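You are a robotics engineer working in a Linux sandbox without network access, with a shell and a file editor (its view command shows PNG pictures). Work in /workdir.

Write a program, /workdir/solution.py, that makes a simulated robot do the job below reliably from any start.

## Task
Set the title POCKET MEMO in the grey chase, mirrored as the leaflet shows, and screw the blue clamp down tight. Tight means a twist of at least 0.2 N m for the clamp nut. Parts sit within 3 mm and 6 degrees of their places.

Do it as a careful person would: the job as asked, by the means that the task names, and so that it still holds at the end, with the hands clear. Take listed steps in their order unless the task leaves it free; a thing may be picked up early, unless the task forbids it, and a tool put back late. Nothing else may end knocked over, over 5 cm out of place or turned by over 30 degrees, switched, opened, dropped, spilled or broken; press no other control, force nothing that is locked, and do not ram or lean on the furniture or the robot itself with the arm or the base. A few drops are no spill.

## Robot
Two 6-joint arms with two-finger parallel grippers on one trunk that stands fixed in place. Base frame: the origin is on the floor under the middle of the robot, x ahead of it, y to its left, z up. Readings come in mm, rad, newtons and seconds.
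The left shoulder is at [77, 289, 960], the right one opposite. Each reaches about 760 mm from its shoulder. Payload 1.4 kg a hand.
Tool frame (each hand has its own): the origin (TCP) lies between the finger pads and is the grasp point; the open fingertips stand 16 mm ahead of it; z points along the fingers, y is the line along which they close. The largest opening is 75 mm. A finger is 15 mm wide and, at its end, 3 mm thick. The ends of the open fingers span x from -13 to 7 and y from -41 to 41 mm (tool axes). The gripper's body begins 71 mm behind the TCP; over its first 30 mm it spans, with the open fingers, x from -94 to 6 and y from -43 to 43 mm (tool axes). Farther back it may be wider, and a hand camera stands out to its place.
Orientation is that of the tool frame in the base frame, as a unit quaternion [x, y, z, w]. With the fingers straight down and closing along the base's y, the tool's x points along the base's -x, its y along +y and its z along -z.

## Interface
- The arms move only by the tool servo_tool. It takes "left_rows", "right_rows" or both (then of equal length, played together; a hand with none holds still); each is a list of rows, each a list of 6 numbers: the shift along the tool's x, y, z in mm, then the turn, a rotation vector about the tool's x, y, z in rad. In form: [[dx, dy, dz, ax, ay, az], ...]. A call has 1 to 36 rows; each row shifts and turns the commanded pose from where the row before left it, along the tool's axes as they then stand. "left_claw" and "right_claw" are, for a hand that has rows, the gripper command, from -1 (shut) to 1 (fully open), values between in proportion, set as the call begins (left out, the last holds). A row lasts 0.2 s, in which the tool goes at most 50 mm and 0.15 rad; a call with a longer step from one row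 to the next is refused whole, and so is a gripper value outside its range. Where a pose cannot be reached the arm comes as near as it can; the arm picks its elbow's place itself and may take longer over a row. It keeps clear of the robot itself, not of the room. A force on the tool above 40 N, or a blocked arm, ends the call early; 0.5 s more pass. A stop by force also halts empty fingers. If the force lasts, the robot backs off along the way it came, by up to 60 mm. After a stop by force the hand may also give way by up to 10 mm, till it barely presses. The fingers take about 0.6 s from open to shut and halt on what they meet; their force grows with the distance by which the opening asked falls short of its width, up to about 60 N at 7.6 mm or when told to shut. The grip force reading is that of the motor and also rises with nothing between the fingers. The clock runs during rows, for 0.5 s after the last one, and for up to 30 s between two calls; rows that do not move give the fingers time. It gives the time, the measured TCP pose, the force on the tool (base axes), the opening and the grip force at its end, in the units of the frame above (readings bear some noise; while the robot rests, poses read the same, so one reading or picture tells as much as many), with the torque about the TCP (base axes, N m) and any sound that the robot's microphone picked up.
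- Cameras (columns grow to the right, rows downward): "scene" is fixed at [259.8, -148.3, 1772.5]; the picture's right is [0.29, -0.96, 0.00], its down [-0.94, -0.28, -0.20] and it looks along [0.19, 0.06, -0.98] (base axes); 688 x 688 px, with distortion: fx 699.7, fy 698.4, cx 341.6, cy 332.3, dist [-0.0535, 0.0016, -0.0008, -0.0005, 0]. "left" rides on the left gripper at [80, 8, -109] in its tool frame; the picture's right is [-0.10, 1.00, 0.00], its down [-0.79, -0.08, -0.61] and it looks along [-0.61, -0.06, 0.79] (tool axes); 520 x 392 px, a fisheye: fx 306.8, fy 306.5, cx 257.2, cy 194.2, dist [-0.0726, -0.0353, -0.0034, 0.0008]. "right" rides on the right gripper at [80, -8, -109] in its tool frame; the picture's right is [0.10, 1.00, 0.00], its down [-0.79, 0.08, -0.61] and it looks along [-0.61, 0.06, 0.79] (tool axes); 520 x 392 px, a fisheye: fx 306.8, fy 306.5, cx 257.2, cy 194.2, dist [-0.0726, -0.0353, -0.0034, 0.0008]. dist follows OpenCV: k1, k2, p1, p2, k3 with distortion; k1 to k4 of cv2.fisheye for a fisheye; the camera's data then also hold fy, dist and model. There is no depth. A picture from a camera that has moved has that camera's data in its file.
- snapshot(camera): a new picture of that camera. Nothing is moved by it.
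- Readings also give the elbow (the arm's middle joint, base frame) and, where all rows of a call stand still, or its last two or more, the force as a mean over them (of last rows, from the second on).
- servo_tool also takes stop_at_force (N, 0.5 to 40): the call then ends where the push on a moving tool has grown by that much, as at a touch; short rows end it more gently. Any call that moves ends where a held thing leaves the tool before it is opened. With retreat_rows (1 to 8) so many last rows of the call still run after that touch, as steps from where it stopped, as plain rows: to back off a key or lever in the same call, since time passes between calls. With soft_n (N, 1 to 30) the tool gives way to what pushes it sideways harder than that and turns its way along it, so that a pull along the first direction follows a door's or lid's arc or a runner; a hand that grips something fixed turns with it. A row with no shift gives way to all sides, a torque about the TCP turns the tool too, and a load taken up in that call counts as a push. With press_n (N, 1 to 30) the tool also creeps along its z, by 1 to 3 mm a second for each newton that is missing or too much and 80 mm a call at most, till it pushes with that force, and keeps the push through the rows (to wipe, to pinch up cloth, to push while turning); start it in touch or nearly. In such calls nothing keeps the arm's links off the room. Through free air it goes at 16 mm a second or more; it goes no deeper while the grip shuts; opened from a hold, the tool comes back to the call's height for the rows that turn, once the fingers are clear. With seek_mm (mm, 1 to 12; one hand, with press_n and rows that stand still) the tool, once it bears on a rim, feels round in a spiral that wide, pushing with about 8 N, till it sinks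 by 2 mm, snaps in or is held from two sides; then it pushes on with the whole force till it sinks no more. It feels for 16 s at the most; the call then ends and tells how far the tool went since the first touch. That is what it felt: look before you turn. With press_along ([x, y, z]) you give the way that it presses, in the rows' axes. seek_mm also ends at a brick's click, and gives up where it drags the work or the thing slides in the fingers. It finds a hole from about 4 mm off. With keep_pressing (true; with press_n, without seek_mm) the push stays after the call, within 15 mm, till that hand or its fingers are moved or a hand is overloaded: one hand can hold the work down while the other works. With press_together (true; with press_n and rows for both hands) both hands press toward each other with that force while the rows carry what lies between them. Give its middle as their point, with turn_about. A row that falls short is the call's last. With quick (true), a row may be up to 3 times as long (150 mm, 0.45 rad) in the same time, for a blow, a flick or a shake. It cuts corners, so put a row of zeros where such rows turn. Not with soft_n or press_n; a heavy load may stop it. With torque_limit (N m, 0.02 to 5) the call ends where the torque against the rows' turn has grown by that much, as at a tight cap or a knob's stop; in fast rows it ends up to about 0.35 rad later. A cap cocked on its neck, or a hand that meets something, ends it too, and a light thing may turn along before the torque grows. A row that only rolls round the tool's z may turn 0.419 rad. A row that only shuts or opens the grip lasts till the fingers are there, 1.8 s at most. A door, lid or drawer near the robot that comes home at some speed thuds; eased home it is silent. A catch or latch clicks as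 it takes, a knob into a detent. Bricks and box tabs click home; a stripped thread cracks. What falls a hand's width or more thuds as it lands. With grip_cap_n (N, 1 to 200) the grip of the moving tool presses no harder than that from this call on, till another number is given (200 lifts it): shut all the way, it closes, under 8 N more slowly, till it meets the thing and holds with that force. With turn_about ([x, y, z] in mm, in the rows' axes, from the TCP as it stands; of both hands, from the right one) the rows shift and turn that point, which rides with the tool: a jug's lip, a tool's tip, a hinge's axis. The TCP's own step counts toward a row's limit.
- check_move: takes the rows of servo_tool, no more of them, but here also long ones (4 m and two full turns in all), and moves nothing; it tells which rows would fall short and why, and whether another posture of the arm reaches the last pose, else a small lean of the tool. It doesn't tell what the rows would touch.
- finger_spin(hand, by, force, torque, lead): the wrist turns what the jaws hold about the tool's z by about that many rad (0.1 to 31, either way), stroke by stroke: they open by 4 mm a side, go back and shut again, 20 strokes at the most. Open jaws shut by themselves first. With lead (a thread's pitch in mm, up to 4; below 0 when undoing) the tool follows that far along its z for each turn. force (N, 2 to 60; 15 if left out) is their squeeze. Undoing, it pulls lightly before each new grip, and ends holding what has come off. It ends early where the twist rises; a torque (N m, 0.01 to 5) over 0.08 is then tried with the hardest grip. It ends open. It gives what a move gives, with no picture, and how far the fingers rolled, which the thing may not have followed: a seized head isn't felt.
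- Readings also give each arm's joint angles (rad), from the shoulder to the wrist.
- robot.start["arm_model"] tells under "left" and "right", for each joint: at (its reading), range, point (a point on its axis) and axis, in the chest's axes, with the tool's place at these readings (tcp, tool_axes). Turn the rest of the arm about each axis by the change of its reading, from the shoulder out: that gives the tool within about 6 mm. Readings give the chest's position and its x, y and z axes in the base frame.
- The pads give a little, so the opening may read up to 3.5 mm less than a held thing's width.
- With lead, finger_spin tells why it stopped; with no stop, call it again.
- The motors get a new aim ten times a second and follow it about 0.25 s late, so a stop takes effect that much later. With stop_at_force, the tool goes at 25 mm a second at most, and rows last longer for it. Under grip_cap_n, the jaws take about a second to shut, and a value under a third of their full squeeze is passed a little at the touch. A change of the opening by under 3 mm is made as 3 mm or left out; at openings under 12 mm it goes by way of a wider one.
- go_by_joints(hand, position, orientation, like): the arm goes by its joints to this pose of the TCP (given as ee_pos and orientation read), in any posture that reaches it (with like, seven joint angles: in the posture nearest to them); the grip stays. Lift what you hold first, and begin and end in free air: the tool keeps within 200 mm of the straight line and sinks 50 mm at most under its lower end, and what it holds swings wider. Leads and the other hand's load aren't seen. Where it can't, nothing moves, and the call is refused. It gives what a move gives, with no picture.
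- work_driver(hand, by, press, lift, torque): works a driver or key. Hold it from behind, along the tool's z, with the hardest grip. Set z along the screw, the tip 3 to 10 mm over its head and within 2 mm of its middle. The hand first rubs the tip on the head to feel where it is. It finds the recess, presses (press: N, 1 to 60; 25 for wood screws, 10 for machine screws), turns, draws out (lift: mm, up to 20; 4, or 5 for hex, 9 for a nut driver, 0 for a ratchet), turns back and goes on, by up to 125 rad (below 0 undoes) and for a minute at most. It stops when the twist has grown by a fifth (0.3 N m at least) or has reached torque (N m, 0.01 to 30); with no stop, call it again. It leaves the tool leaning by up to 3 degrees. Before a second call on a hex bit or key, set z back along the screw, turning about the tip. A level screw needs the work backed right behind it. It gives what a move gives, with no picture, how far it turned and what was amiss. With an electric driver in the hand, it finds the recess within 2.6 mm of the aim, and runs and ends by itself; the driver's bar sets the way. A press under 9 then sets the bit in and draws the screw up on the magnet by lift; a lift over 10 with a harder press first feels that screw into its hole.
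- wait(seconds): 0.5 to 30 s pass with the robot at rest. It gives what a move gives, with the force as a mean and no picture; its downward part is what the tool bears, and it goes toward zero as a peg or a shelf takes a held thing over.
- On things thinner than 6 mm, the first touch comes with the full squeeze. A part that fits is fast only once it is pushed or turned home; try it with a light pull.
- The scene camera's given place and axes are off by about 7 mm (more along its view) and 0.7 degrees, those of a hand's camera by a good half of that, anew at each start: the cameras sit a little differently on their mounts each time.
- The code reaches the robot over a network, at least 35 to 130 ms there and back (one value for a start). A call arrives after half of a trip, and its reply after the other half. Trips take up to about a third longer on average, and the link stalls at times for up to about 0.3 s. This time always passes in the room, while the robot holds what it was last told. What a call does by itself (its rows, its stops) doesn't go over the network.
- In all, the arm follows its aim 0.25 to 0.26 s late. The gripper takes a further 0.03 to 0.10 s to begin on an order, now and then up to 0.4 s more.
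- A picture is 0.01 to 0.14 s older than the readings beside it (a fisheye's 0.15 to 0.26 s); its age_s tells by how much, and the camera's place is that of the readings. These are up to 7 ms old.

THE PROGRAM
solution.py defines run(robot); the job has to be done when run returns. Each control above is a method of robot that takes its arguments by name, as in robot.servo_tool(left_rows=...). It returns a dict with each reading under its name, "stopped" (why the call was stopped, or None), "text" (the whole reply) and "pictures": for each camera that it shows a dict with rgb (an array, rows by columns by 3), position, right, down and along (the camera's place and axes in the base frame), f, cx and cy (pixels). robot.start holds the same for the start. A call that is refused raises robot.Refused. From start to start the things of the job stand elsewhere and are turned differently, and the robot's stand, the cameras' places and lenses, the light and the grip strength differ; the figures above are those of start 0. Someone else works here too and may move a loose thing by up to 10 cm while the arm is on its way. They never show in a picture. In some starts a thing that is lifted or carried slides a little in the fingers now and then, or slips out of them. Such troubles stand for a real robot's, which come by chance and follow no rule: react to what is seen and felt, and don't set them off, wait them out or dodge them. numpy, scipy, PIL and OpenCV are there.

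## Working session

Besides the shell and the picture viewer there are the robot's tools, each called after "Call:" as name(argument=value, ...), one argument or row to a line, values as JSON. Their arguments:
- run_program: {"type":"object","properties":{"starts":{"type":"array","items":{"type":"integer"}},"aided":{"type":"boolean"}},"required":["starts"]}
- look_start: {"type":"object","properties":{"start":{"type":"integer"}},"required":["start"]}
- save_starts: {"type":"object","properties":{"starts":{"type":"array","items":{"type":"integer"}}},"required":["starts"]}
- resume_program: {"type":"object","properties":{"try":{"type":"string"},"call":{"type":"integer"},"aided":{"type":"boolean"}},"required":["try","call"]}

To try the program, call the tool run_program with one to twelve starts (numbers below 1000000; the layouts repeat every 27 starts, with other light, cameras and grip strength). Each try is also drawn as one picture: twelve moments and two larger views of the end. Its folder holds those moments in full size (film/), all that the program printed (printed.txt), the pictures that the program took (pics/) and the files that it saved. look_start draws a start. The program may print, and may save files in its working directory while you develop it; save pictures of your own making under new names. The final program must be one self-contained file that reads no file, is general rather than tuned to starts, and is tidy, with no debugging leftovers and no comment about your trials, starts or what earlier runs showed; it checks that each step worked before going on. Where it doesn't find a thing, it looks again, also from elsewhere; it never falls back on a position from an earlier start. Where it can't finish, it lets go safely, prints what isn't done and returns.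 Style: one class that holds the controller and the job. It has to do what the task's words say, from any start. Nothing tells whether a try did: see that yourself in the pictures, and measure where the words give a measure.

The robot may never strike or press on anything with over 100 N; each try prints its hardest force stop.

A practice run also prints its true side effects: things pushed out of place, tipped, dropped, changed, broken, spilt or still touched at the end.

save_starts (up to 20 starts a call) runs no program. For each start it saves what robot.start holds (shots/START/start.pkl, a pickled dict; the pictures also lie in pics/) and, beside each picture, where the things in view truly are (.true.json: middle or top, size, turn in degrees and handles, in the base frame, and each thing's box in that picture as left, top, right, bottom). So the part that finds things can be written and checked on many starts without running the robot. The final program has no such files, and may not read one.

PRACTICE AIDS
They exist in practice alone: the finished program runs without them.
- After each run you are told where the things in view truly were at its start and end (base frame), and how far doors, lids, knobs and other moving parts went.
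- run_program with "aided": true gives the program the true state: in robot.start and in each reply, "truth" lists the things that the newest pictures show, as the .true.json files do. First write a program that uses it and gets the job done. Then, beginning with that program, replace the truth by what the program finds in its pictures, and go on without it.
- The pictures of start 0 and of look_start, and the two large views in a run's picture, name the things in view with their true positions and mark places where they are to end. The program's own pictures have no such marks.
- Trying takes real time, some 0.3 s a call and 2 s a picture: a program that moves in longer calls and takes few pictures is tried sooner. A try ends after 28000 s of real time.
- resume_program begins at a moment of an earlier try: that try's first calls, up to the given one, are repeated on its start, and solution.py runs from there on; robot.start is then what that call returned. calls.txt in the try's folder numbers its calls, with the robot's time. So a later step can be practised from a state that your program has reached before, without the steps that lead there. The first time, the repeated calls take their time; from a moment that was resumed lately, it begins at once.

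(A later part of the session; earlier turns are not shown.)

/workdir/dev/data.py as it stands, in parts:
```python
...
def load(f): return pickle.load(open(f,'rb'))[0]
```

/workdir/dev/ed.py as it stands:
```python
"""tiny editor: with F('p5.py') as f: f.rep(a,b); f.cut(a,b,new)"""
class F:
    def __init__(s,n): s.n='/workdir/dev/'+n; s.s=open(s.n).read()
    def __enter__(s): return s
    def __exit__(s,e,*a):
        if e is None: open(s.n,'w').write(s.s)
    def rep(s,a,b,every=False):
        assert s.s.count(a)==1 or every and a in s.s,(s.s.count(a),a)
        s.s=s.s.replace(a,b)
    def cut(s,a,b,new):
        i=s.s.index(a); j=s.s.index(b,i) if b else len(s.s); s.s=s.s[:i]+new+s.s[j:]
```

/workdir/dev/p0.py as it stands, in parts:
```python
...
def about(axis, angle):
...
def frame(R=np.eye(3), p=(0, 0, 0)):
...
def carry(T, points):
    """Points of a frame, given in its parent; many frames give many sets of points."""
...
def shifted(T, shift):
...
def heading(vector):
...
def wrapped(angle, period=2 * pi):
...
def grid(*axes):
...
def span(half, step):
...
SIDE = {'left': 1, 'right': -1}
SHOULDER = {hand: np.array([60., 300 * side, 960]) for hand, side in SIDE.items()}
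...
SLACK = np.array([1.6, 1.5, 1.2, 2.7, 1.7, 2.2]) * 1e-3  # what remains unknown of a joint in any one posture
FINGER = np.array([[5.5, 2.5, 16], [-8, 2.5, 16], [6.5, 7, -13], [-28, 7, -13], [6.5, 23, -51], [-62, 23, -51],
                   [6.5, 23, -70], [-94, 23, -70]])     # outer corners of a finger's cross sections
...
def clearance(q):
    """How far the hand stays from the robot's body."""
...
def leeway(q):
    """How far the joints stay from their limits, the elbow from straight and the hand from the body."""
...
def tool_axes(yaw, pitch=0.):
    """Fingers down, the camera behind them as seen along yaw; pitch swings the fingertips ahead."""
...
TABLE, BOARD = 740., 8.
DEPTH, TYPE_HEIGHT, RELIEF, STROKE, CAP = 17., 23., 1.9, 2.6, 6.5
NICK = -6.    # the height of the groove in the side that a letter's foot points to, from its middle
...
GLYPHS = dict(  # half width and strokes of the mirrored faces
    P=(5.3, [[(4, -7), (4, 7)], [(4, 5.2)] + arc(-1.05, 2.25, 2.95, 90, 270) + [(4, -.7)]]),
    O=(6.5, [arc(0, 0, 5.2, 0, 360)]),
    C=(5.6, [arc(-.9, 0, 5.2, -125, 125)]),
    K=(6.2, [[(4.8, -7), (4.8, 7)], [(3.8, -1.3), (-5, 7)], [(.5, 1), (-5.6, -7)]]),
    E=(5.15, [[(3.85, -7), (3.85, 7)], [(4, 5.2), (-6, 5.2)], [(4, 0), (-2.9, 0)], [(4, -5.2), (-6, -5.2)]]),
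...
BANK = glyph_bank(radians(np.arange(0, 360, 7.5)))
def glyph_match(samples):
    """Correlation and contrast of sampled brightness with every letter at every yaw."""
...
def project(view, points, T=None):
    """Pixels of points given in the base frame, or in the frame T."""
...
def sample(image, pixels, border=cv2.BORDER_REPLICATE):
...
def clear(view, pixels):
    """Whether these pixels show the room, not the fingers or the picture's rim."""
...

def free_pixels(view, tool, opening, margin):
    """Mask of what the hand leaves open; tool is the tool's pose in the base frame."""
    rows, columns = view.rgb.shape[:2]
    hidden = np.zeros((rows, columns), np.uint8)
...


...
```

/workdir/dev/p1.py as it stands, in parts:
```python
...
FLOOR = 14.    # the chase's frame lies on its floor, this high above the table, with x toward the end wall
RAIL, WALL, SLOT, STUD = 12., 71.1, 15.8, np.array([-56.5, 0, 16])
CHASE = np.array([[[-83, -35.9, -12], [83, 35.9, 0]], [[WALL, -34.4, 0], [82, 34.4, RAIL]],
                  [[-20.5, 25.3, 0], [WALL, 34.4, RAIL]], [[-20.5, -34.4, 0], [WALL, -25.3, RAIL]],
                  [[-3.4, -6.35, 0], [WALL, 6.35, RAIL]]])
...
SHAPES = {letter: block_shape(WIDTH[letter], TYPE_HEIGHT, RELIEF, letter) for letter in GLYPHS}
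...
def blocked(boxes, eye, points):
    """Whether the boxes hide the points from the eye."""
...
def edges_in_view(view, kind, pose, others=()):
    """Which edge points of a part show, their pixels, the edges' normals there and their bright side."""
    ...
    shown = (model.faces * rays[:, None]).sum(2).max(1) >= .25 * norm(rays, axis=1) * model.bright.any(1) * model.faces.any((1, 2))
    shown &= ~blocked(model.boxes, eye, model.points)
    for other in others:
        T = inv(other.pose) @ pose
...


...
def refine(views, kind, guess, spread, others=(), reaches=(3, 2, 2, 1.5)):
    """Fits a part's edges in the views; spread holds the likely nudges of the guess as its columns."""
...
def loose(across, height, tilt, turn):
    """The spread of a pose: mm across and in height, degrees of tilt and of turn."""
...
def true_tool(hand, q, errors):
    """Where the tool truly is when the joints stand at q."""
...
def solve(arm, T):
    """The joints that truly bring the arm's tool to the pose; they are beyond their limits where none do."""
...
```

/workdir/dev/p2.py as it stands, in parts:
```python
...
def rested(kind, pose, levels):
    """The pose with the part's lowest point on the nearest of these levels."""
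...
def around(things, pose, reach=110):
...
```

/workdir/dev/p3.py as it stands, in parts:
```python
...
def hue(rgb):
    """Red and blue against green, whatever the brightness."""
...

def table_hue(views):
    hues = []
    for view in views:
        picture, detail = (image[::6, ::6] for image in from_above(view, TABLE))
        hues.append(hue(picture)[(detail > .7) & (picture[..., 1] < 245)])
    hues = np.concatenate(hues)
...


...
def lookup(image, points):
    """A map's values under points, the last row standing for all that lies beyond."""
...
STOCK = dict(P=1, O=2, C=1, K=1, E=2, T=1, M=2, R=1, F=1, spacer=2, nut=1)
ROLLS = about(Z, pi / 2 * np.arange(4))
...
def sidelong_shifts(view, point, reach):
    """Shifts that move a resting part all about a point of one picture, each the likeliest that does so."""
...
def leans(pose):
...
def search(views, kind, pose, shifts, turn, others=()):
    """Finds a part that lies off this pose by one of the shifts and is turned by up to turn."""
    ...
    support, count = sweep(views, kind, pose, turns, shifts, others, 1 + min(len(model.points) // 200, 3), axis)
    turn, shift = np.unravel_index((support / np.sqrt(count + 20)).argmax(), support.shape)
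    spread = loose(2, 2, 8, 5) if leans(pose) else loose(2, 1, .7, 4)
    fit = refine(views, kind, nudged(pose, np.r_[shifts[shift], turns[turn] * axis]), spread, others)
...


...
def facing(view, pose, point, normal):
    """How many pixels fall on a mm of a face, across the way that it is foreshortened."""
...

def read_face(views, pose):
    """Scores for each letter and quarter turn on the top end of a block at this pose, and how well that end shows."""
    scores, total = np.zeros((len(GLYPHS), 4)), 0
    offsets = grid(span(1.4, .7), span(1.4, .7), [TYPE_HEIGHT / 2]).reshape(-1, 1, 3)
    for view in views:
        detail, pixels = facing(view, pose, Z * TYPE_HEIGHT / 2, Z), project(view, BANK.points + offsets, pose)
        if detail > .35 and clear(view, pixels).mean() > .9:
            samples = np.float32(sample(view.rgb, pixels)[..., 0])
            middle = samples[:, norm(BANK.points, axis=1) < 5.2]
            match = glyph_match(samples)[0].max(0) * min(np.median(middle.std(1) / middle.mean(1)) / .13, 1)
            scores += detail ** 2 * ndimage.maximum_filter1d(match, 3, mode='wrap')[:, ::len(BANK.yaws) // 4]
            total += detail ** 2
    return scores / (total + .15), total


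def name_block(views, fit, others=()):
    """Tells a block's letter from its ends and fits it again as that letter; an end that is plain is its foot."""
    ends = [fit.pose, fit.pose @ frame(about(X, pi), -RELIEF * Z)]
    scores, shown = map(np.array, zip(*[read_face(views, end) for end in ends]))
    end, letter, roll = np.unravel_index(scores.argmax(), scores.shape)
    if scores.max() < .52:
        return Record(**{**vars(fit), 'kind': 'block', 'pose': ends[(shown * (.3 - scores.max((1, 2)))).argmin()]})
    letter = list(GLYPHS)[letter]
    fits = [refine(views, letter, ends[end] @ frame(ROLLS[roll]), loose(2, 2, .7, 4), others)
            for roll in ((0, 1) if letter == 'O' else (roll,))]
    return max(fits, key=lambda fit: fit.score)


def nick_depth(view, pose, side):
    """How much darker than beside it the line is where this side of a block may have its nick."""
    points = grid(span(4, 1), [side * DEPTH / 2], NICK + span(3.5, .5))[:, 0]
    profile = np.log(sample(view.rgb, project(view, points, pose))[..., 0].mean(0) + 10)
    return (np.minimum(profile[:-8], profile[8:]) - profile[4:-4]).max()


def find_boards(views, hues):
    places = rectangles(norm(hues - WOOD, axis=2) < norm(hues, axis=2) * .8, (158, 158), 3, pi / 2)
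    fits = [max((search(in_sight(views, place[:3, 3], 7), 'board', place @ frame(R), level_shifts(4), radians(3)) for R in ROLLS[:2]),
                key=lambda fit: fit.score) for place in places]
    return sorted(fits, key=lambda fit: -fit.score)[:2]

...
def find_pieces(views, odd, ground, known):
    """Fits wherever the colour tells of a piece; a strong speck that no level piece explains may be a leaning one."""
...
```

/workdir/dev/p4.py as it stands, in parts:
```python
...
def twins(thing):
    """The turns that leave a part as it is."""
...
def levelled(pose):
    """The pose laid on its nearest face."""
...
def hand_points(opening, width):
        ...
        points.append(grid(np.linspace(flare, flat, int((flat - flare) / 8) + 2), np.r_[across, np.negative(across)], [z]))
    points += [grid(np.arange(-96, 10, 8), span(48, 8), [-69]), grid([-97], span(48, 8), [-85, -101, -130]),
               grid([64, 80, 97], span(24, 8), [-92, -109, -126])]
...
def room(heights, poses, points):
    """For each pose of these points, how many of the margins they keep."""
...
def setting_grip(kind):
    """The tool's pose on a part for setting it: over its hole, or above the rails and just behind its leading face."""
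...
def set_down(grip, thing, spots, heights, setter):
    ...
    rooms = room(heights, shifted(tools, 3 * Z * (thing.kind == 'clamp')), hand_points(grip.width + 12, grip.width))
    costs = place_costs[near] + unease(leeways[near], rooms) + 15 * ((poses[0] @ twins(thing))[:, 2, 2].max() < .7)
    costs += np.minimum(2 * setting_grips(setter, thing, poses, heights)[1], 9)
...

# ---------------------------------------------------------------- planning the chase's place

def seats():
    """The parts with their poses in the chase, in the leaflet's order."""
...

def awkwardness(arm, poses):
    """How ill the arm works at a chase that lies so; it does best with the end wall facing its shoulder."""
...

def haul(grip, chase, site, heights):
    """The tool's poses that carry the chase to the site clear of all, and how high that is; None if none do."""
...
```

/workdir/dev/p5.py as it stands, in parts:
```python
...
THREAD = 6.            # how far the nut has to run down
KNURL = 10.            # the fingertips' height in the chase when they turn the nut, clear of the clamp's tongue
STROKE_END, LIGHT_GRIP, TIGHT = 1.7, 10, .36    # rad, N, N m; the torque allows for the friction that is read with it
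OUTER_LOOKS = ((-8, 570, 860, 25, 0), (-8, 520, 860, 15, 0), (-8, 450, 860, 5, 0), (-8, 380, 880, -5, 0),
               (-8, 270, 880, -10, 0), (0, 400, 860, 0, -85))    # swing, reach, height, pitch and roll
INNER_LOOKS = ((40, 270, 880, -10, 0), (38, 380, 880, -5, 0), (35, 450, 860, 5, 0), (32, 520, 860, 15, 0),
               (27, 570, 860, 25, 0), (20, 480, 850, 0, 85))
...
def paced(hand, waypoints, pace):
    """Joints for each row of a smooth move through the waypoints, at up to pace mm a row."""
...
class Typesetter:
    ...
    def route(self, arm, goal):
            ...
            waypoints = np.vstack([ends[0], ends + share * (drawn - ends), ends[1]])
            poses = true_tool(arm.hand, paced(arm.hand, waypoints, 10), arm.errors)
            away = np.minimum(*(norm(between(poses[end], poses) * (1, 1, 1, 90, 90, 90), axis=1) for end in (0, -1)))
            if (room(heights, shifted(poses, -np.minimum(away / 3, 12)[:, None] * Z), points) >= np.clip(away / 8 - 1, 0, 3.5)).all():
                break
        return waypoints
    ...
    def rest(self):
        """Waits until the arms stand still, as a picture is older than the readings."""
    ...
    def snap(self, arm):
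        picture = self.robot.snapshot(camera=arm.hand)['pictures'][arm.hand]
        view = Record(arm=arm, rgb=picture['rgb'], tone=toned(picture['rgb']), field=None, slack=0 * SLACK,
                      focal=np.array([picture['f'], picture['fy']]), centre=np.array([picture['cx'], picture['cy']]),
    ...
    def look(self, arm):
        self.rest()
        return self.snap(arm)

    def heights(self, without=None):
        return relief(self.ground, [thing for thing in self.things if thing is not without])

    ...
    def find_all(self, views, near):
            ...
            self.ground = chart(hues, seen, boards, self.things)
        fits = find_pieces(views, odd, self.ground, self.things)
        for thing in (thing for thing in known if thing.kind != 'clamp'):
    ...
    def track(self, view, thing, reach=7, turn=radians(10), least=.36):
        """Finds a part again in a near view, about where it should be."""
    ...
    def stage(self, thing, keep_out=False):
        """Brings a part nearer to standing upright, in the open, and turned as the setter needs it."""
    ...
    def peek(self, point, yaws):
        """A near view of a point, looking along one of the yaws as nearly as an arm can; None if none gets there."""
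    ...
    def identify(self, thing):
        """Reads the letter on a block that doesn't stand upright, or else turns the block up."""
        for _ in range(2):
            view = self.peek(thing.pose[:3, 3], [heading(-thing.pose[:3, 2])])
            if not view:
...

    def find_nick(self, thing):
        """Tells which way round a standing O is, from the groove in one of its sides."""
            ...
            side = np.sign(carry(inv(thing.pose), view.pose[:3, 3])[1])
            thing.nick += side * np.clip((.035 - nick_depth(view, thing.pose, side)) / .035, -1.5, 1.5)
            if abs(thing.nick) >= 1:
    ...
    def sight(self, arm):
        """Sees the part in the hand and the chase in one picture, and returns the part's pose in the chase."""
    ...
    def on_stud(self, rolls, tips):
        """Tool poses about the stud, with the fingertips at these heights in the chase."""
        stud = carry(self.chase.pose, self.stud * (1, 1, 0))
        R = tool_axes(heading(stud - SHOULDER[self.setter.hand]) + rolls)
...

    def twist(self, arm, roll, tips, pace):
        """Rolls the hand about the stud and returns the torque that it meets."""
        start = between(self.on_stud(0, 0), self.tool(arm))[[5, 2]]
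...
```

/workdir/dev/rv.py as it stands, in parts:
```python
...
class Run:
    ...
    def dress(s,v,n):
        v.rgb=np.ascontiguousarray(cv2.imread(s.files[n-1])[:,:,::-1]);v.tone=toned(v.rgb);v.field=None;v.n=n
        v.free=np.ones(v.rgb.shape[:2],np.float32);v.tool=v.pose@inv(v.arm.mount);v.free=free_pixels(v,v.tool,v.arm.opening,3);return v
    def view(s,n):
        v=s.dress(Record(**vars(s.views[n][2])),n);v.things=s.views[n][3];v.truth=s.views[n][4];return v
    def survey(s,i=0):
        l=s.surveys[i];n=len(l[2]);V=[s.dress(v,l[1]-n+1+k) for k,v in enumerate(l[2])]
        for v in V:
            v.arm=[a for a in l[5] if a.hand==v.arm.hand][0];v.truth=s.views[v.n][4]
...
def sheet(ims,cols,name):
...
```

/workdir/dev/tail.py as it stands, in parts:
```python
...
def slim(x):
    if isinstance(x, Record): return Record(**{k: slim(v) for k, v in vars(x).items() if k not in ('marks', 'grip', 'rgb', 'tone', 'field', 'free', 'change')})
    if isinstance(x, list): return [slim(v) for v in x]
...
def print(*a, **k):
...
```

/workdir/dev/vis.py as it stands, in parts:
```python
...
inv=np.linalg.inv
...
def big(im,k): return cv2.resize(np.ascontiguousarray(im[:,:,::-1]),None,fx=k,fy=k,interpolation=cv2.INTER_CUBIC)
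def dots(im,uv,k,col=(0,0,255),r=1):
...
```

```bash
cd /workdir/dev; cat > a.py <<'E'
from ed import F
with F('p0.py') as f:
    f.rep('''def free_pixels(view''','''def in_the_open(view, points):
    """Whether the boards and the clutter leave these points in sight."""
    if view.ground is None:
        return True
    rays = view.pose[:3, 3] - points
    ways = points + rays / norm(rays, axis=1, keepdims=True) * np.arange(4, 45, 5)[:, None, None]
    return (ways[..., 2] + 1.5 > TABLE + np.minimum(lookup(view.ground.height, ways), 20)).all(0)


def free_pixels(view''')
with F('p1.py') as f:
    f.rep("shown &= ~blocked(model.boxes, eye, model.points)\n","shown &= ~blocked(model.boxes, eye, model.points) & in_the_open(view, carry(pose, model.points))\n")
    f.rep("[[[-83, -35.9, -12], [83, 35.9, 0]], [[WALL, -34.4, 0], [82, 34.4, RAIL]],","[[[-83, -35.9, -12], [82.3, 35.9, 0]], [[WALL, -34.4, 0], [82.3, 34.4, RAIL]],")
with F('p3.py') as f:
    f.rep('''def table_hue(''','''def yellowness(rgb):
    return hue(rgb) @ (1, -1)


def table_hue(''')
    f.rep('''    turn, shift = np.unravel_index((support / np.sqrt(count + 20)).argmax(), support.shape)
''','''    merit = support / np.sqrt(count + 20) * (1 - np.minimum(abs(turns), .2) * (turn < .5))[:, None]
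    turn, shift = np.unravel_index(merit.argmax(), merit.shape)
''')
    f.cut('def read_face(','def find_boards(','''def read_face(views, pose):
    """Scores for each letter and quarter turn on the top end of a block, and the evidence that this is not its plain foot."""
    scores, total, evidence = np.zeros((len(GLYPHS), 4)), 0, 0
    points = BANK.points + grid(span(1.4, .7), span(1.4, .7), [TYPE_HEIGHT / 2]).reshape(-1, 1, 3)
    middle = points[len(points) // 2, abs(BANK.points).max(1) < 4.5]
    for view in views:
        detail, pixels = facing(view, pose, Z * TYPE_HEIGHT / 2, Z), project(view, points, pose)
        shown = clear(view, project(view, middle, pose)) & in_the_open(view, carry(pose, middle))
        if detail < .35 or shown.mean() < .2:
            continue
        colours = sample(view.rgb, project(view, middle[shown], pose))
        plain = yellowness(colours).mean() > .6 or colours[:, 0].min() > 200
        evidence += detail ** 2 * shown.mean() * (-1 if plain else 1)
        if shown.mean() > .7 and clear(view, pixels).mean() > .9:
            contrast = min(colours[:, 0].std() / (colours[:, 0].mean() + 1) / .13, 1) * (not plain)
            match = glyph_match(np.float32(sample(view.rgb, pixels)[..., 0]))[0].max(0) * contrast
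            scores += detail ** 2 * ndimage.maximum_filter1d(match, 3, mode='wrap')[:, ::len(BANK.yaws) // 4]
            total += detail ** 2
    return scores / (total + .15), evidence


def name_block(views, fit, others=(), letters=GLYPHS):
    """Tells from its ends which of the letters a block is and fits it again as that, or else tells only its foot."""
    ends = [fit.pose, fit.pose @ frame(about(X, pi), -RELIEF * Z)]
    scores, evidence = map(np.array, zip(*[read_face(views, end) for end in ends]))
    scores[:, [letter not in letters for letter in GLYPHS]] = 0
    end, letter, roll = np.unravel_index(scores.argmax(), scores.shape)
    if scores.max() < .52:
        return Record(**{**vars(fit), 'kind': 'block', 'pose': ends[evidence.argmax()]})
    letter = list(GLYPHS)[letter]
    fits = [refine(views, letter, ends[end] @ frame(ROLLS[roll]), loose(2, 2, .7, 4), others)
            for roll in ((0, 1) if letter == 'O' else (roll,))]
    return max(fits, key=lambda fit: fit.score)


def nick_depth(view, pose, side):
    """How much darker and greyer than beside it the line is where this side of a block may have its nick."""
    points = grid(span(4, 1), [side * DEPTH / 2], NICK + span(3.5, .5))[:, 0]
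    colours = sample(view.rgb, project(view, points, pose)).mean(0)
    profile = np.log(colours[:, 0] + 10) + yellowness(colours)
    return (np.minimum(profile[:-8], profile[8:]) - profile[4:-4]).max()


''')
with F('p4.py') as f:
    f.rep("grid([-97], span(48, 8), [-85, -101, -130])","grid([-97], span(48, 8), [-57, -85, -101, -130])")
    f.rep("15 * ((poses[0] @ twins(thing))[:, 2, 2].max() < .7)","15 * (1 - (poses[0] @ twins(thing))[:, 2, 2].max())")
    f.cut('def awkwardness(','def haul(','''def on_stud(arm, stud, rolls):
    """Tool poses with the fingertips about this point of the stud."""
    R = tool_axes(heading(stud - SHOULDER[arm.hand]) + rolls)
    return frame(R, stud + 1.5 * R[..., 0] + FINGER[0, 2] * Z)


def awkwardness(arm, poses):
    """How ill the arm works at a chase that lies so; it does best with the end wall facing its shoulder."""
    out = poses[..., :3, 3] - SHOULDER[arm.hand]
    askew = wrapped(heading(-poses[..., :3, 0]) - heading(out))
    tools = np.concatenate([poses[..., None, :, :] @ [seat @ setting_grip(kind) for kind, seat in list(seats())[::6]],
                            on_stud(arm, carry(poses, [[*STUD[:2], KNURL]]), np.array([-STROKE_END, STROKE_END]))], -3)
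    cramp = np.maximum(.1 - leeway(solve(arm, tools)).min(-1), 0)
    return (askew / .35) ** 2 + (np.maximum(abs(norm(out[..., :2], axis=-1) - 345) - 25, 0) / 20) ** 2 + (cramp / .025) ** 2


def sites(arms, ground, pieces):
    """Places for the chase on the bare table, each with its cost and the pieces that stand in the way."""
    body = grid(span(95, 9.5), span(48, 9.6), [0]).reshape(-1, 3)
    for arm in arms:
        swing, out, askew = grid(radians(np.arange(-25, 61, 4)), np.arange(290, 411, 15), span(3, .2)).reshape(-1, 3).T
        swing = swing * -SIDE[arm.hand]
        places = SHOULDER[arm.hand] * (1, 1, 0) + about(Z, swing)[..., 0] * out[:, None] + (TABLE + FLOOR) * Z
        poses = frame(about(Z, swing + askew + pi), places)
        poses = poses[lookup(ground.bare, carry(poses, body)).all(1)]
        for pose, cost in zip(poses, awkwardness(arm, poses)):
            blockers = [piece for piece in pieces if (abs(carry(inv(pose), piece.pose[:3, 3])[:2])
                                                      < CHASE[0, 1, :2] + norm(SHAPES[piece.kind].high[:2]) + 14).all()]
            yield Record(pose=pose, blockers=blockers, cost=cost + 1.5 * len(blockers))


''')
    f.rep('''def seats():''','''KNURL = 10.         # the fingertips' height in the chase when they turn the nut, clear of the clamp's tongue
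STROKE_END = 1.7    # how far the hand rolls either way on the nut


def seats():''')
    f.rep("# ---------------------------------------------------------------- planning the chase's place\n\n","# ---------------------------------------------------------------- planning the chase's place\n\n")
with F('p5.py') as f:
    f.rep("KNURL = 10.            # the fingertips' height in the chase when they turn the nut, clear of the clamp's tongue\n","")
    f.rep("STROKE_END, LIGHT_GRIP, TIGHT = 1.7, 10, .36    # rad, N, N m;","LIGHT_GRIP, TIGHT = 10, .36    # N, N m;")
    f.cut("        stud = carry(self.chase.pose, self.stud * (1, 1, 0))","\n    def twist(","        return on_stud(self.setter, carry(self.chase.pose, self.stud * (1, 1, 0)) + np.multiply.outer(tips, Z), rolls)\n")
    f.rep("field=None, slack=0 * SLACK,","field=None, ground=None, slack=0 * SLACK,")
    f.rep('''        self.rest()
        return self.snap(arm)
''','''        self.rest()
        view = self.snap(arm)
        view.ground = self.ground
        return view
''')
    f.rep('''        fits = find_pieces(views''','''        for view in views:
            view.ground = self.ground
        fits = find_pieces(views''')
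    f.rep('''            poses = true_tool(arm.hand, paced(arm.hand, waypoints, 10), arm.errors)
''','''            path = paced(arm.hand, waypoints, 10)
            poses = true_tool(arm.hand, path, arm.errors)
''')
    f.rep('''            if (room(heights, shifted(poses, -np.minimum(away / 3, 12)[:, None] * Z), points) >= np.clip(away / 8 - 1, 0, 3.5)).all():
''','''            rooms = room(heights, shifted(poses, -np.minimum(away / 3, 12)[:, None] * Z), points)
            if (rooms >= np.clip(away / 8 - 1, 0, 3.5)).all() and clearance(path).min() > min(clearance(ends).min(), 20) - 5:
''')
    f.cut('        for _ in range(2):\n            view = self.peek(thing.pose[:3, 3], [heading(-thing','    def find_nick(','''        letters = [letter for letter in GLYPHS if sum(other.kind == letter for other in self.things) < STOCK[letter]]
        for _ in range(2):
            face = thing.pose[:3, 2]
            view = self.peek(thing.pose[:3, 3], [heading(-face)])
            if not view:
                break
            named = name_block([view], self.track(view, thing), around(self.things, thing.pose), letters)
            thing.kind, thing.pose = named.kind, named.pose
            if named.kind != 'block':
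                return
            if face @ thing.pose[:3, 2] > 0 or abs(face[2]) > .7:
                break
        self.stage(thing)

''')
    f.rep("np.clip((.035 - nick_depth(view, thing.pose, side)) / .035, -1.5, 1.5)","np.clip((.1 - nick_depth(view, thing.pose, side)) / .1, -1.5, 1.5)")
with F('tail.py') as f:
    f.rep("('marks', 'grip', 'rgb', 'tone', 'field', 'free', 'change')","('marks', 'grip', 'rgb', 'tone', 'field', 'free', 'change', 'ground')")
with F('rv.py') as f:
    f.rep("v.field=None;v.n=n","v.field=None;v.n=n;v.ground=None")
    f.rep("v.truth=s.views[n][4];return v","v.truth=s.views[n][4]\n        S=[l for l in s.surveys if l[1]<n]\n        if S: v.ground=Record(**{k:np.float32(x) if getattr(x,'dtype',0)==np.float16 else x for k,x in vars(S[-1][4]).items()})\n        return v")
E
python3 a.py; ./build.sh; cat > a.py <<'E'
from rv import *
for run,ns in (('029_start15',(82,83,111,112,113,114,115,116,117,118,119,151,157,158,164,165)),('029_start25',(117,179,180,181,209,210,211,212,213)),('029_start12',(95,96,97,98,104,105))):
    R=Run(run);base=None
    for n in ns:
        v=R.view(n);t=min([t for t in v.things if t.kind=='block'],key=lambda t:norm(project(v,t.pose[None,:3,3])[0]-(260,190)))
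        g=t.pose
        if n in (114,116,117,118,119,151): g=R.fits[113][0].pose
        if leans(g): g=rested('block',levelled(g),[TABLE])
        f=search([v],'block',g,sidelong_shifts(v,g[:3,3],7),radians(10))
        nm=name_block([v],f)
        print(run[4:],n,'%.2f/%d'%(f.score,f.count),f.pose[:3,3].round(1),'z',nm.pose[:3,2].round(2),nm.kind,[round(read_face([v],e)[1],2) for e in (nm.pose,nm.pose@frame(about(X,pi),-RELIEF*Z))])
E
python3 a.py
```

```text
2100 ../solution.py
start15 82 0.53/56 [458.6 275.9 747.7] z [-0.13  0.99 -0.  ] block [0, 0]
start15 83 0.58/56 [459.2 275.6 748.1] z [-0.14  0.99 -0.  ] block [0, 0]
start15 111 0.46/75 [461.3 277.2 748.3] z [-0.13  0.99  0.  ] block [0, np.float64(-1.65)]
start15 112 0.49/68 [458.8 275.5 747.7] z [-0.11  0.99  0.01] block [0, np.float64(-2.45)]
start15 113 0.57/64 [459.4 276.7 747.4] z [-0.13  0.99  0.01] block [0, np.float64(-2.95)]
start15 114 0.62/54 [459.4 275.4 747.8] z [-0.13  0.99  0.  ] block [0, np.float64(-3.6)]
start15 115 0.63/54 [459.6 274.  748.2] z [-0.1  1.   0. ] block [0, np.float64(-2.85)]
start15 116 0.61/56 [459.6 275.9 748.2] z [-0.14  0.99  0.  ] block [0, np.float64(-3.75)]
start15 117 0.59/56 [460.1 275.2 747.8] z [-0.12  0.99  0.  ] block [0, np.float64(-2.84)]
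start15 118 0.56/57 [459.6 275.9 748.1] z [-0.12  0.99  0.  ] block [0, np.float64(-2.35)]
start15 119 0.55/61 [458.9 276.6 747.7] z [-0.15  0.99  0.  ] block [0, np.float64(-1.25)]
start15 151 0.58/56 [459.3 275.8 748.2] z [-0.12  0.99  0.  ] block [0, np.float64(-4.03)]
start15 157 0.55/77 [ 378.1 -110.   751.6] z [-0.   -0.01 -1.  ] block [0, np.float64(-1.63)]
start15 158 0.67/75 [ 379.4 -106.9  749.8] z [-0. -0. -1.] block [0, np.float64(-2.41)]
start15 164 0.56/75 [ 264.7 -223.1  750.6] z [-0. -0. -1.] block [0, np.float64(-1.11)]
start15 165 0.56/75 [ 265.3 -223.   752.2] z [-0.  0. -1.] block [0, np.float64(-1.13)]
start25 117 0.10/25 [357.8 269.1 747.8] z [-0. -0.  1.] block [0, 0]
start25 179 0.49/75 [461.  421.6 746.3] z [-0.03 -1.    0.  ] block [np.float64(1.69), 0]
start25 180 0.61/67 [461.9 421.8 746. ] z [-0.03 -1.    0.  ] block [np.float64(2.11), 0]
start25 181 0.71/65 [461.  421.6 745.9] z [-0.03 -1.   -0.  ] block [np.float64(1.8), 0]
start25 209 0.70/58 [461.4 422.7 744.7] z [-0.03 -1.   -0.  ] block [np.float64(1.59), 0]
start25 210 0.64/63 [461.9 423.5 746. ] z [-0.02 -1.    0.  ] block [np.float64(1.51), 0]
start25 211 0.72/54 [461.9 419.5 744.9] z [-0.03 -1.    0.  ] block [np.float64(1.91), 0]
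start25 212 0.74/47 [461.9 419.5 744.1] z [-0.01 -1.    0.  ] block [np.float64(1.7), 0]
start25 213 0.68/47 [461.9 419.3 744.1] z [-0.02 -1.    0.  ] block [np.float64(1.68), 0]
start12 95 0.58/75 [521.  190.3 746.7] z [-0.29 -0.96  0.01] block [0, np.float64(-1.38)]
start12 96 0.58/77 [520.7 188.7 746.7] z [-0.3  -0.96  0.  ] block [0, np.float64(-1.52)]
start12 97 0.62/60 [520.6 189.2 746.3] z [-0.29 -0.96 -0.  ] block [0, np.float64(-2.11)]
start12 98 0.61/52 [521.4 189.9 746.7] z [-0.3  -0.95  0.01] block [0, np.float64(-3.04)]
start12 104 0.64/75 [ 323.1 -200.2  757. ] z [ 0. -0. -1.] block [0, np.float64(-2.45)]
start12 105 0.67/75 [ 325.5 -200.4  754.9] z [ 0. -0. -1.] block [0, np.float64(-2.37)]
```

```bash
cd /workdir/dev; nproc; python3 tplan.py new 99; for i in $(python3 -c "
import pickle;print(*sorted(pickle.load(open('plans.pkl','rb'))))"); do echo $i; done | OMP_NUM_THREADS=1 xargs -P 4 -I{} python3 tplan.py {} | sort -n
```

```text
2
0 17 87s CHASEr(soft 5.2 lift 43) Pr! Or! id Cr3 Cr! Kr1 Kr! Er1 Er! Tr2 Tr! spr! Mr2 Mr! El2 Er! Ml2 Mr! Or! spr4 spr! clr3 clr! nur2 nur!
1 17 59s CHASEl(soft 4.1 lift 42) Pr! Or! Cr2 Cr! Kl2 Kr! Er! Tr3 Tr! spl2 spr! Ml2 Mr! Er2 Er! Ml2 Mr! Ol4 Or! spl2 spr! clr! nur2 nur!
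3 17 55s CHASEr(soft 4.0 lift 43) Pr! id Ol2 Or! Cr! Kr2 Kr! Er2 Er! Tr! spr! Mr2 Mr! Er3 Er! Mr2 Mr! id Or4 Or! spr! clr2 clr! nur2 nur!
5 17 43s CHASEl(soft 3.3 lift 43) Pl3 Pl! Ol! Cr2 Cl! Kl2 Kl! El2 El! Tl! spr2 spl! Ml2 Ml! El2 El! Mr2 Ml! Ol1 Ol! spr4 spl! cll! nul!
7 17 108s El1 CHASEr(soft 5.5 lift 42) Pl! Ol1 Ol! Cr1 Cl! Kl2 Kl! El! id Tl4 Tl! spl! Ml2 Ml! El! Ml2 Ml! Or2 Ol! spl2 spl! cll2 cll! nul!
10 17 31s CHASEr(soft 3.2 lift 20) Pr3 Pr! Or2 Or! Cr2 Cr! Kr2 Kr! Er! Tl4 Tr! spr! Mr! Er! Ml2 Mr! id Or4 Or1 Or! spr2 spr! clr2 clr! nur!
11 17 41s CHASEr(soft 4.1 lift 39) Pr2 Pl! Ol2 Ol! Cl3 Cl! Kl2 Kl! El! Tr2 Tl! spl! Ml1 Ml! El1 El! Mr2 Ml! Ol3 Ol! spl2 spl! cll1 cll! nul!
12 17 68s El1 CHASEl(soft 4.6 lift 42) Pl! Ol! Cl! Kl2 Kl! El! Tl2 Tl! spl! Ml1 Ml! El! Ml2 Ml! id Ol5 Ol! spl! cll2 cll! nul2 nul!
15 17 55s Mr1 CHASEr(soft 4.0 lift 39) Pr1 Pr! Ol1 Or! Cr2 Cr! Kl2 Kr! Er1 Er! id Tl4 Tl3 Tr! spr! Mr! Er2 Er! Ml1 Mr! Ol2 Or! spr2 spr! clr2 clr! nur!
16 17 44s CHASEr(soft 4.1 lift 32) Pr2 Pl! Or2 Ol! Cr2 Cl! Kr2 Kl! El2 El! Tl! spr2 spl! Ml2 Ml! Er2 El! Ml2 Ml! Ol3 Ol! spr2 spl! clr1 cll! nur2 nul!
17 17 25s CHASEl(soft 3.7 lift 20) Pr2 Pr! Or! Cr2 Cr! Kl2 Kr! Er! Tr! spr! Mr2 Mr! Er! Ml2 Mr! id Or9 Or! spr2 spr! cll2 clr! nur!
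19 17 24s Pr1 Pl! Or1 Ol! Cr2 Cl! Kl! El! Tl3 Tl! spl! Ml2 Ml! El! Ml2 Ml! Ol2 Ol! spl2 spl! cll2 cll! nur2 nul!
22 17 54s spr1 CHASEl(soft 3.6 lift 42) Pr16 Pr! Or2 Or! Cr! Kl1 Kr! Er1 Er! Tl1 Tr! spr! Mr! El2 Er! Mr2 Mr! Ol2 Or! spl2 spr! clr3 clr! nur!
23 16 16s Pr1 Pl! Ol1 Ol! Cl! Kl2 Kl! El! Tl2 Tl! spl2 spl! Ml! El! Ml2 Ml! Ol2 Ol! spl2 spl! clr3 cll! nul!
24 17 30s CHASEr(soft 3.5 lift 20) Pl2 Pl! Ol1 Ol! Cl2 Cl! Kl! El1 El! Tl2 Tl! spl! Mr2 Ml! Er2 El! id Ml3 Ml2 Ml! Ol1 Ol! spr1 spl! cll2 cll! nul!
25 17 37s CHASEl(soft 3.4 lift 32) Pr2 Pl! Ol2 Ol! Cl2 Cl! Kl2 Kl! Er1 El! id id Tl4 Tl! spl! Ml! El3 El! Ml2 Ml! Ol2 Ol! spl2 spl! clr3 cll! nul!
26 17 40s CHASEl(soft 3.9 lift 20) Pl2 Pl! Ol2 Ol! Cr2 Cl! Kl1 Kl! El! id Tl2 Tl4 Tl! spl! Ml2 Ml! El2 El! Mr2 Ml! Ol2 Ol! spl2 spl! cll3 cll! nul2 nul!Traceback (most recent call last):
  File "/workdir/dev/tplan.py", line 33, in <module>
    if 'new' in sys.argv: layouts()
                          ~~~~~~~^^
  File "/workdir/dev/tplan.py", line 29, in layouts
    V,T,tr,_=pickle.load(open(f,'rb'));s=Dry.__new__(Dry);s.things,s.chase,s.phantoms=[],None,[];s.find_all(V,[])
                                                                                                 ~~~~~~~~~~^^^^^^
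  File "p5", line 301, in find_all
  File "p3", line 215, in find_boards
  File "p3", line 215, in <genexpr>
  File "p3", line 132, in search
  File "p1", line 146, in sweep
  File "p1", line 117, in edges_in_view
  File "p0", line 246, in in_the_open
AttributeError: 'types.SimpleNamespace' object has no attribute 'ground'
```

```bash
cd /workdir/dev; python3 - <<'E'
from ed import F
with F('p0.py') as f:
    f.rep('def in_the_open(view, points):','def in_the_open(view, points, margin):')
    f.rep('(ways[..., 2] + 1.5 > TABLE','(ways[..., 2] - margin > TABLE')
    f.rep('leave these points in sight."""','leave these points in sight, by this margin."""')
with F('p1.py') as f: f.rep('carry(pose, model.points))\n','carry(pose, model.points), -1.5)\n')
with F('p3.py') as f:
    f.rep('in_the_open(view, carry(pose, middle))','in_the_open(view, carry(pose, middle), 2)')
    f.rep('shown.mean() < .2:','shown.mean() < .1:')
    f.rep('(-1 if plain else 1)','(-1 if plain else shown.mean() > .4)')
with F('tplan.py') as f: f.rep("s.find_all(V,[])","[setattr(v,'ground',None) for v in V];s.find_all(V,[])")
E
python3 a.py | grep "start25\|start12"; ./d 029 6 | grep -B32 -m1 "get to the T" | cut -c1-140
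```

```text
start25 117 0.10/25 [357.8 269.1 747.8] z [-0. -0.  1.] block [0, 0]
start25 179 0.49/75 [461.  421.6 746.3] z [-0.03 -1.    0.  ] block [np.float64(1.31), 0]
start25 180 0.61/67 [461.9 421.8 746. ] z [-0.03 -1.    0.  ] block [np.float64(0.0), 0]
start25 181 0.71/65 [461.  421.6 745.9] z [-0.03 -1.   -0.  ] block [np.float64(0.99), 0]
start25 209 0.70/58 [461.4 422.7 744.7] z [-0.03 -1.   -0.  ] block [np.float64(0.0), 0]
start25 210 0.64/63 [461.9 423.5 746. ] z [-0.02 -1.    0.  ] block [np.float64(0.86), 0]
start25 211 0.72/54 [461.9 419.5 744.9] z [ 0.03  1.   -0.  ] block [0, np.float64(-0.38)]
start25 212 0.74/47 [461.9 419.5 744.1] z [-0.01 -1.    0.  ] block [0, 0]
start25 213 0.68/47 [461.9 419.3 744.1] z [-0.02 -1.    0.  ] block [0, 0]
start12 95 0.58/75 [521.  190.3 746.7] z [-0.29 -0.96  0.01] block [0, np.float64(-0.76)]
start12 96 0.58/77 [520.7 188.7 746.7] z [-0.3  -0.96  0.  ] block [0, np.float64(-1.23)]
start12 97 0.62/60 [520.6 189.2 746.3] z [-0.29 -0.96 -0.  ] block [0, np.float64(-1.06)]
start12 98 0.61/52 [521.4 189.9 746.7] z [-0.3  -0.95  0.01] block [0, np.float64(-1.01)]
start12 104 0.64/75 [ 323.1 -200.2  757. ] z [ 0. -0. -1.] block [0, np.float64(-2.45)]
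start12 105 0.67/75 [ 325.5 -200.4  754.9] z [ 0. -0. -1.] block [0, np.float64(-2.37)]
448 p076 glide miss [0.2 -3.6 -2.2|-0.5 0.5 -0.1] load 0.4
448 p076 steer to [ 3. 19.3 15.5] lack [ 2.9 2.5 -2.2]
450 p076 glide miss [-3.9 -3.7 -2.4|-0.8 0.7 0.0] load 0.4
450 p076 steer to [16.1 15.8 13.5] lack [ 5.7 -0.5 -2.3]
454 p076 glide miss [-2.1 -1.8 -0.7|-0.3 0.3 0.2] load 0.4
454 p076 steer to [14.1 15.8 11.5] lack [ 2.9 -0.4 -0.6]
458 p076 glide miss [-0.0 -0.5 -1.2|0.0 0.0 -0.1]
459 p077 track chase 0.41/798 (298.5 -14.7 753.5 y-130.9 t0.5) T:cha [-0.5 -2.3 1.5] y-131 t0
459 p077 track E 0.51/105 (302.8 -33.7 765.1 y-129.9 t0.4) T:e [-0.8 -3.3 0.9] y-130 t0
459 p077 confirm E OFF [-1.6 -0.0 0.1|0.0 0.0 0.0]
459 p077 fill T ======== call 320
459 p077 take T left (659.2 67.6 751.1 y-157.9 t0.4) tool (651.5 66.3 764.9 y-169.9 t45.0) open 38 cost 4.9 call 320
469 p078 track T 0.60/112 (657.2 69.3 751.0 y-158.4 t0.1) T:t [ 2.8 -3.3 1. ] y-158 t0
472 p078 glide miss [1.7 -1.2 3.1|-0.0 -0.4 -0.1]
473 p079 track T 0.45/74 (655.3 69.5 751.3 y-169.7 t0.1) T:t [ 4.7 -3.5 0.7] y-158 t0
475 p079 glide miss [0.5 -0.7 1.8|-0.2 -0.3 0.2]
477 p079 glide miss [-0.6 -0.2 2.8|0.0 -0.4 -0.0]
478 p080 track T 0.49/75 (655.3 68.8 750.8 y-159.9 t0.1) T:t [ 4.7 -2.8 1.2] y-158 t0
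480 p080 glide miss [1.6 -0.8 2.0|-0.3 -0.3 0.1]
482 p080 glide miss [1.3 3.5 5.4|0.3 0.1 0.4]
483 p081 track T 0.46/70 (654.6 68.4 751.5 y-169.9 t0.1) T:t [ 5.4 -2.4 0.5] y-158 t0
485 p081 glide miss [0.4 0.0 -4.1|0.1 0.2 0.0]
487 p081 glide miss [2.0 1.0 1.3|-0.1 -0.2 0.1]
488 p082 track T 0.50/75 (655.1 69.1 750.9 y-160.1 t0.1) T:t [ 4.9 -3.1 1.1] y-158 t0
490 p082 glide miss [2.0 -1.0 3.2|-0.2 -0.8 0.2]
492 p082 glide miss [-1.2 2.1 1.9|0.2 -0.0 0.1]
493 p083 track T 0.49/75 (654.8 68.8 751.8 y-170.5 t0.1) T:t [ 5.2 -2.8 0.2] y-158 t0
495 p083 glide miss [-0.7 0.1 0.8|-0.1 0.1 -0.1]
497 p083 glide miss [-0.9 -0.9 -1.9|0.1 0.4 -0.1]
498 p084 track T 0.51/75 (655.5 69.3 751.1 y-160.8 t0.1) T:t [ 4.5 -3.3 0.9] y-158 t0
500 p084 glide miss [0.4 -1.0 1.0|0.2 -0.1 0.1]
502 p084 glide miss [-3.7 2.0 -1.4|0.4 1.0 0.2]
502 p084 TROUBLE the hand doesn't get to the T lastfit 0.51/75
```

```bash
cd /workdir/dev; cat > a.py <<'E'
from rv import *
R=Run('029_start25');ims=[]
for n in (179,181,210):
    v=R.view(n);t=min([t for t in v.things if t.kind=='block'],key=lambda t:norm(project(v,t.pose[None,:3,3])[0]-(260,190)))
    g=rested('block',levelled(t.pose),[TABLE])
    f=search([v],'block',g,sidelong_shifts(v,g[:3,3],7),radians(10));pose=name_block([v],f).pose
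    m=BANK.points[abs(BANK.points).max(1)<4.5]+Z*11.5
    s=in_the_open(v,carry(pose,m),2)
    c=sample(v.rgb,project(v,m[s],pose));print(s.mean(),yellowness(c).round(1),c.mean(0))
    im=big(v.rgb,6);dots(im,project(v,m[s],pose),6,(0,0,255));dots(im,edges_in_view(v,'block',f.pose)[1],6,(255,0,0))
    c=project(v,pose[None,:3,3])[0];x,y=(c-33).astype(int)*6;ims.append(im[y:y+400,x:x+400])
print(v.ground.height[462-170,640+400:640+450])
sheet(ims,3,'r')
E
python3 a.py
```

```text
0.7160493827160493 [0.6 0.6 0.6 0.6 0.6 0.6 0.6 0.5 0.6 0.6 0.6 0.6 0.6 0.5 0.5 0.5 0.5 0.5 0.6 0.6 0.6 0.6 0.6 0.5 0.5 0.5 0.5 0.6 0.6 0.6 0.5 0.6 0.5 0.5 0.5 0.5 0.6 0.6 0.5 0.6 0.6 0.6 0.5 0.6 0.6 0.5 0.5 0.5 0.6
 0.6 0.5 0.5 0.5 0.5 0.6 0.5 0.5 0.5] [179.22 132.97  98.88]
0.4074074074074074 [0.6 0.7 0.7 0.6 0.6 0.6 0.6 0.6 0.6 0.5 0.5 0.5 0.5 0.5 0.5 0.5 0.5 0.5 0.5 0.5 0.5 0.5 0.5 0.5 0.5 0.5 0.5 0.5 0.5 0.5 0.5 0.5 0.5] [190.24 141.52 107.88]
0.4444444444444444 [0.6 0.6 0.6 0.6 0.6 0.6 0.6 0.6 0.6 0.6 0.5 0.5 0.5 0.5 0.5 0.5 0.5 0.5 0.6 0.6 0.5 0.5 0.5 0.5 0.6 0.5 0.5 0.6 0.6 0.6 0.5 0.6 0.6 0.6 0.5 0.5] [154.72 114.61  84.67]
[ 8.  8.  8.  8.  8.  8.  8.  8.  8.  8.  8.  8.  0.  0.  0.  0.  0.  0.  0.  0.  0.  0.  0.  0.  0.  0.  0.  0.  0.  0.  0.  0.  0.  0.  0.  0.  0.  0.  0.  0. 19. 19. 19. 19. 19. 19. 19. 19. 19.
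 20.]
```

View /workdir/v/r.png

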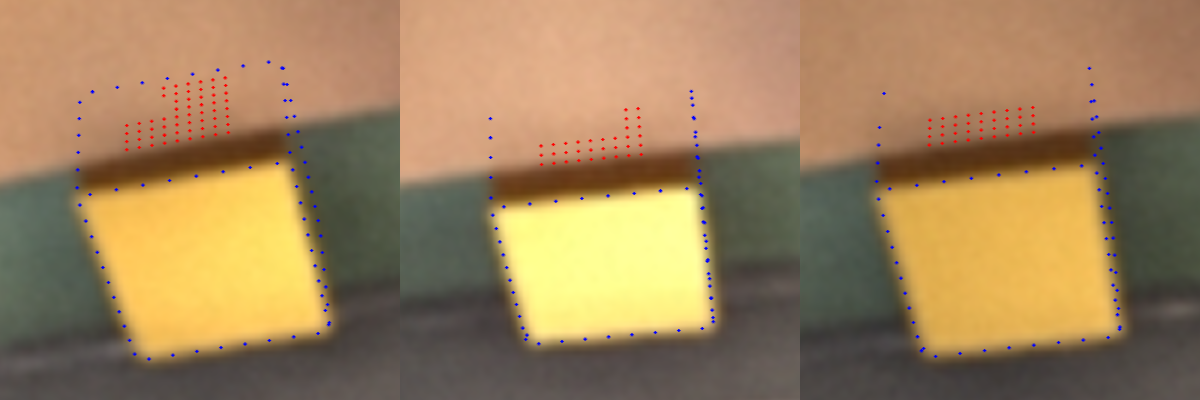

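```bash
cd /workdir/dev; python3 - <<'E'
from ed import F
with F('p0.py') as f:
    f.rep('np.arange(4, 45, 5)[:, None, None]','np.geomspace(1.5, 35, 9)[:, None, None]')
with F('p3.py') as f:
    f.rep("middle = points[len(points) // 2, abs(BANK.points).max(1) < 4.5]","middle = grid(span(5, 1), span(5, 1), [TYPE_HEIGHT / 2 - RELIEF]).reshape(-1, 3)")
    f.cut("        plain = yellowness(colours)","            scores += detail","""        plain = yellowness(colours).mean() > .66 or colours[:, 0].min() > 200
        contrast = min(colours[:, 0].std() / (colours[:, 0].mean() + 1) / .13, 1) * (not plain)
        evidence += detail ** 2 * shown.mean() * (-1 if plain else contrast > .8)
        if shown.mean() > .6 and clear(view, pixels).mean() > .9:
            match = glyph_match(np.float32(sample(view.rgb, pixels)[..., 0]))[0].max(0) * contrast
""")
    f.rep('in_the_open(view, carry(pose, middle), 2)','in_the_open(view, carry(pose, middle), 1.5)')
    f.rep('shown.mean() < .1:','shown.mean() < .05:')
E
cat > a.py <<'E'
from rv import *
for run,ns in (('029_start15',(82,83,111,112,113,114,157,158)),('029_start25',(179,180,181,209,210,211,212,213)),('029_start12',(95,96,97,98,104,105))):
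    R=Run(run);base=None
    for n in ns:
        v=R.view(n);t=min([t for t in v.things if t.kind=='block'],key=lambda t:norm(project(v,t.pose[None,:3,3])[0]-(260,190)))
        g=t.pose
        if leans(g): g=rested('block',levelled(g),[TABLE])
        f=search([v],'block',g,sidelong_shifts(v,g[:3,3],7),radians(10))
        nm=name_block([v],f)
        print(run[4:],n,'%.2f/%d'%(f.score,f.count),f.pose[:3,3].round(1),'z',nm.pose[:3,2].round(2),nm.kind,['%.2f'%read_face([v],e)[1] for e in (nm.pose,nm.pose@frame(about(X,pi),-RELIEF*Z))])
E
python3 a.py; cat tfind.py | head -40
```

```text
start15 82 0.53/56 [458.7 275.9 747.8] z [-0.13  0.99 -0.  ] block ['0.00', '0.00']
start15 83 0.58/56 [459.2 275.7 748.1] z [-0.14  0.99 -0.  ] block ['0.00', '0.00']
start15 111 0.46/75 [461.3 277.2 748.3] z [-0.13  0.99  0.  ] block ['0.00', '-1.65']
start15 112 0.50/67 [458.8 275.5 747.7] z [-0.11  0.99  0.01] block ['0.00', '-2.33']
start15 113 0.55/64 [459.4 276.3 747.5] z [-0.13  0.99  0.01] block ['0.00', '-2.17']
start15 114 0.62/54 [459.4 275.5 747.8] z [-0.13  0.99  0.  ] block ['0.00', '-2.04']
start15 157 0.55/77 [ 378.1 -110.   751.6] z [-0.   -0.01 -1.  ] block ['0.00', '-1.63']
start15 158 0.67/75 [ 379.4 -106.9  749.8] z [-0. -0. -1.] block ['0.00', '-2.41']
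start25 179 0.52/69 [461.  421.5 746.4] z [ 0.03  1.   -0.  ] block ['0.00', '-1.46']
start25 180 0.59/69 [461.9 421.8 746. ] z [0.03 1.   0.  ] block ['0.00', '-1.76']
start25 181 0.69/66 [461.  421.6 745.9] z [0.03 1.   0.  ] block ['0.00', '-1.66']
start25 209 0.69/58 [461.4 422.7 744.7] z [0.03 1.   0.  ] block ['0.00', '-0.54']
start25 210 0.64/63 [461.9 423.5 746. ] z [ 0.02  1.   -0.  ] block ['0.00', '-1.06']
start25 211 0.73/53 [461.9 419.5 744.9] z [ 0.03  1.   -0.  ] block ['0.00', '-0.62']
start25 212 0.75/46 [461.8 419.5 744.1] z [-0.01 -1.    0.  ] block ['0.00', '0.00']
start25 213 0.69/46 [461.9 419.3 744.1] z [-0.02 -1.    0.  ] block ['0.00', '0.00']
start12 95 0.63/69 [521.  190.3 746.7] z [-0.29 -0.96  0.01] block ['0.00', '-1.14']
start12 96 0.60/75 [520.7 188.7 746.6] z [-0.3  -0.96  0.  ] block ['0.00', '-1.44']
start12 97 0.63/60 [520.6 189.2 746.3] z [-0.29 -0.96 -0.  ] block ['0.00', '-1.57']
start12 98 0.62/51 [521.4 189.9 746.7] z [-0.3  -0.95  0.01] block ['0.00', '-1.47']
start12 104 0.64/75 [ 323.1 -200.2  757. ] z [ 0. -0. -1.] block ['0.00', '-2.45']
start12 105 0.67/75 [ 325.5 -200.4  754.9] z [ 0. -0. -1.] block ['0.00', '-2.37']
from off import *
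for f in LOGS:
    V,T,tr,(hu,odd,seen)=pickle.load(open(f.replace('log.pkl','ov.pkl'),'rb'))
    t1=time.time();ch=find_chase(V,hu);kn=[ch] if ch else [];g=chart(hu,seen,kn);cl=find_clamp(V,hu,g);kn+=[cl];g=chart(hu,seen,kn);t2=time.time()
    F=find_pieces(V,odd,g,kn)+kn;t3=time.time();keep=[]
    for t in sorted(F,key=lambda t:-t.score):
        if t.score>.35 and all(apart(t.pose,k.pose)>14 for k in keep): keep.append(t)
    s='';lo=[];dz=[]
    for t in keep:
        c=[u for u in tr if norm(np.array(u['centre'][:2])-t.pose[:2,3])<9]
        if not c: s+=' ?%s%.2f'%(t.kind,t.score)+str(t.pose[:2,3].round())*int(t.score>.5);continue
        u=c[0];tr.remove(u);up=np.degrees(np.arccos(t.pose[2,2]));dy=wrapped(np.degrees(heading(t.pose[:3,0]))-u['yaw'],180 if t.kind in('O','spacer') else 360)
        if t.kind!=kind_of(u) or abs(up-u['tilt'])>10 or (u['tilt']<5 and t.kind!='nut' and abs(dy)>6) or (t.kind!='chase' and abs(t.pose[2,3]-u['centre'][2])>4): s+=' [%s t%d->%s t%d dz%.0f %.2f]'%(kind_of(u),u['tilt'],t.kind,up,t.pose[2,3]-u['centre'][2],t.score)
        else: lo.append((round(float(t.score),2),t.kind))
    print(f[-11:-8],*['%s%.2f'%(k,x) for x,k in sorted(lo)[:4]],'|',s,'MISS',[kind_of(u) for u in tr])
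```

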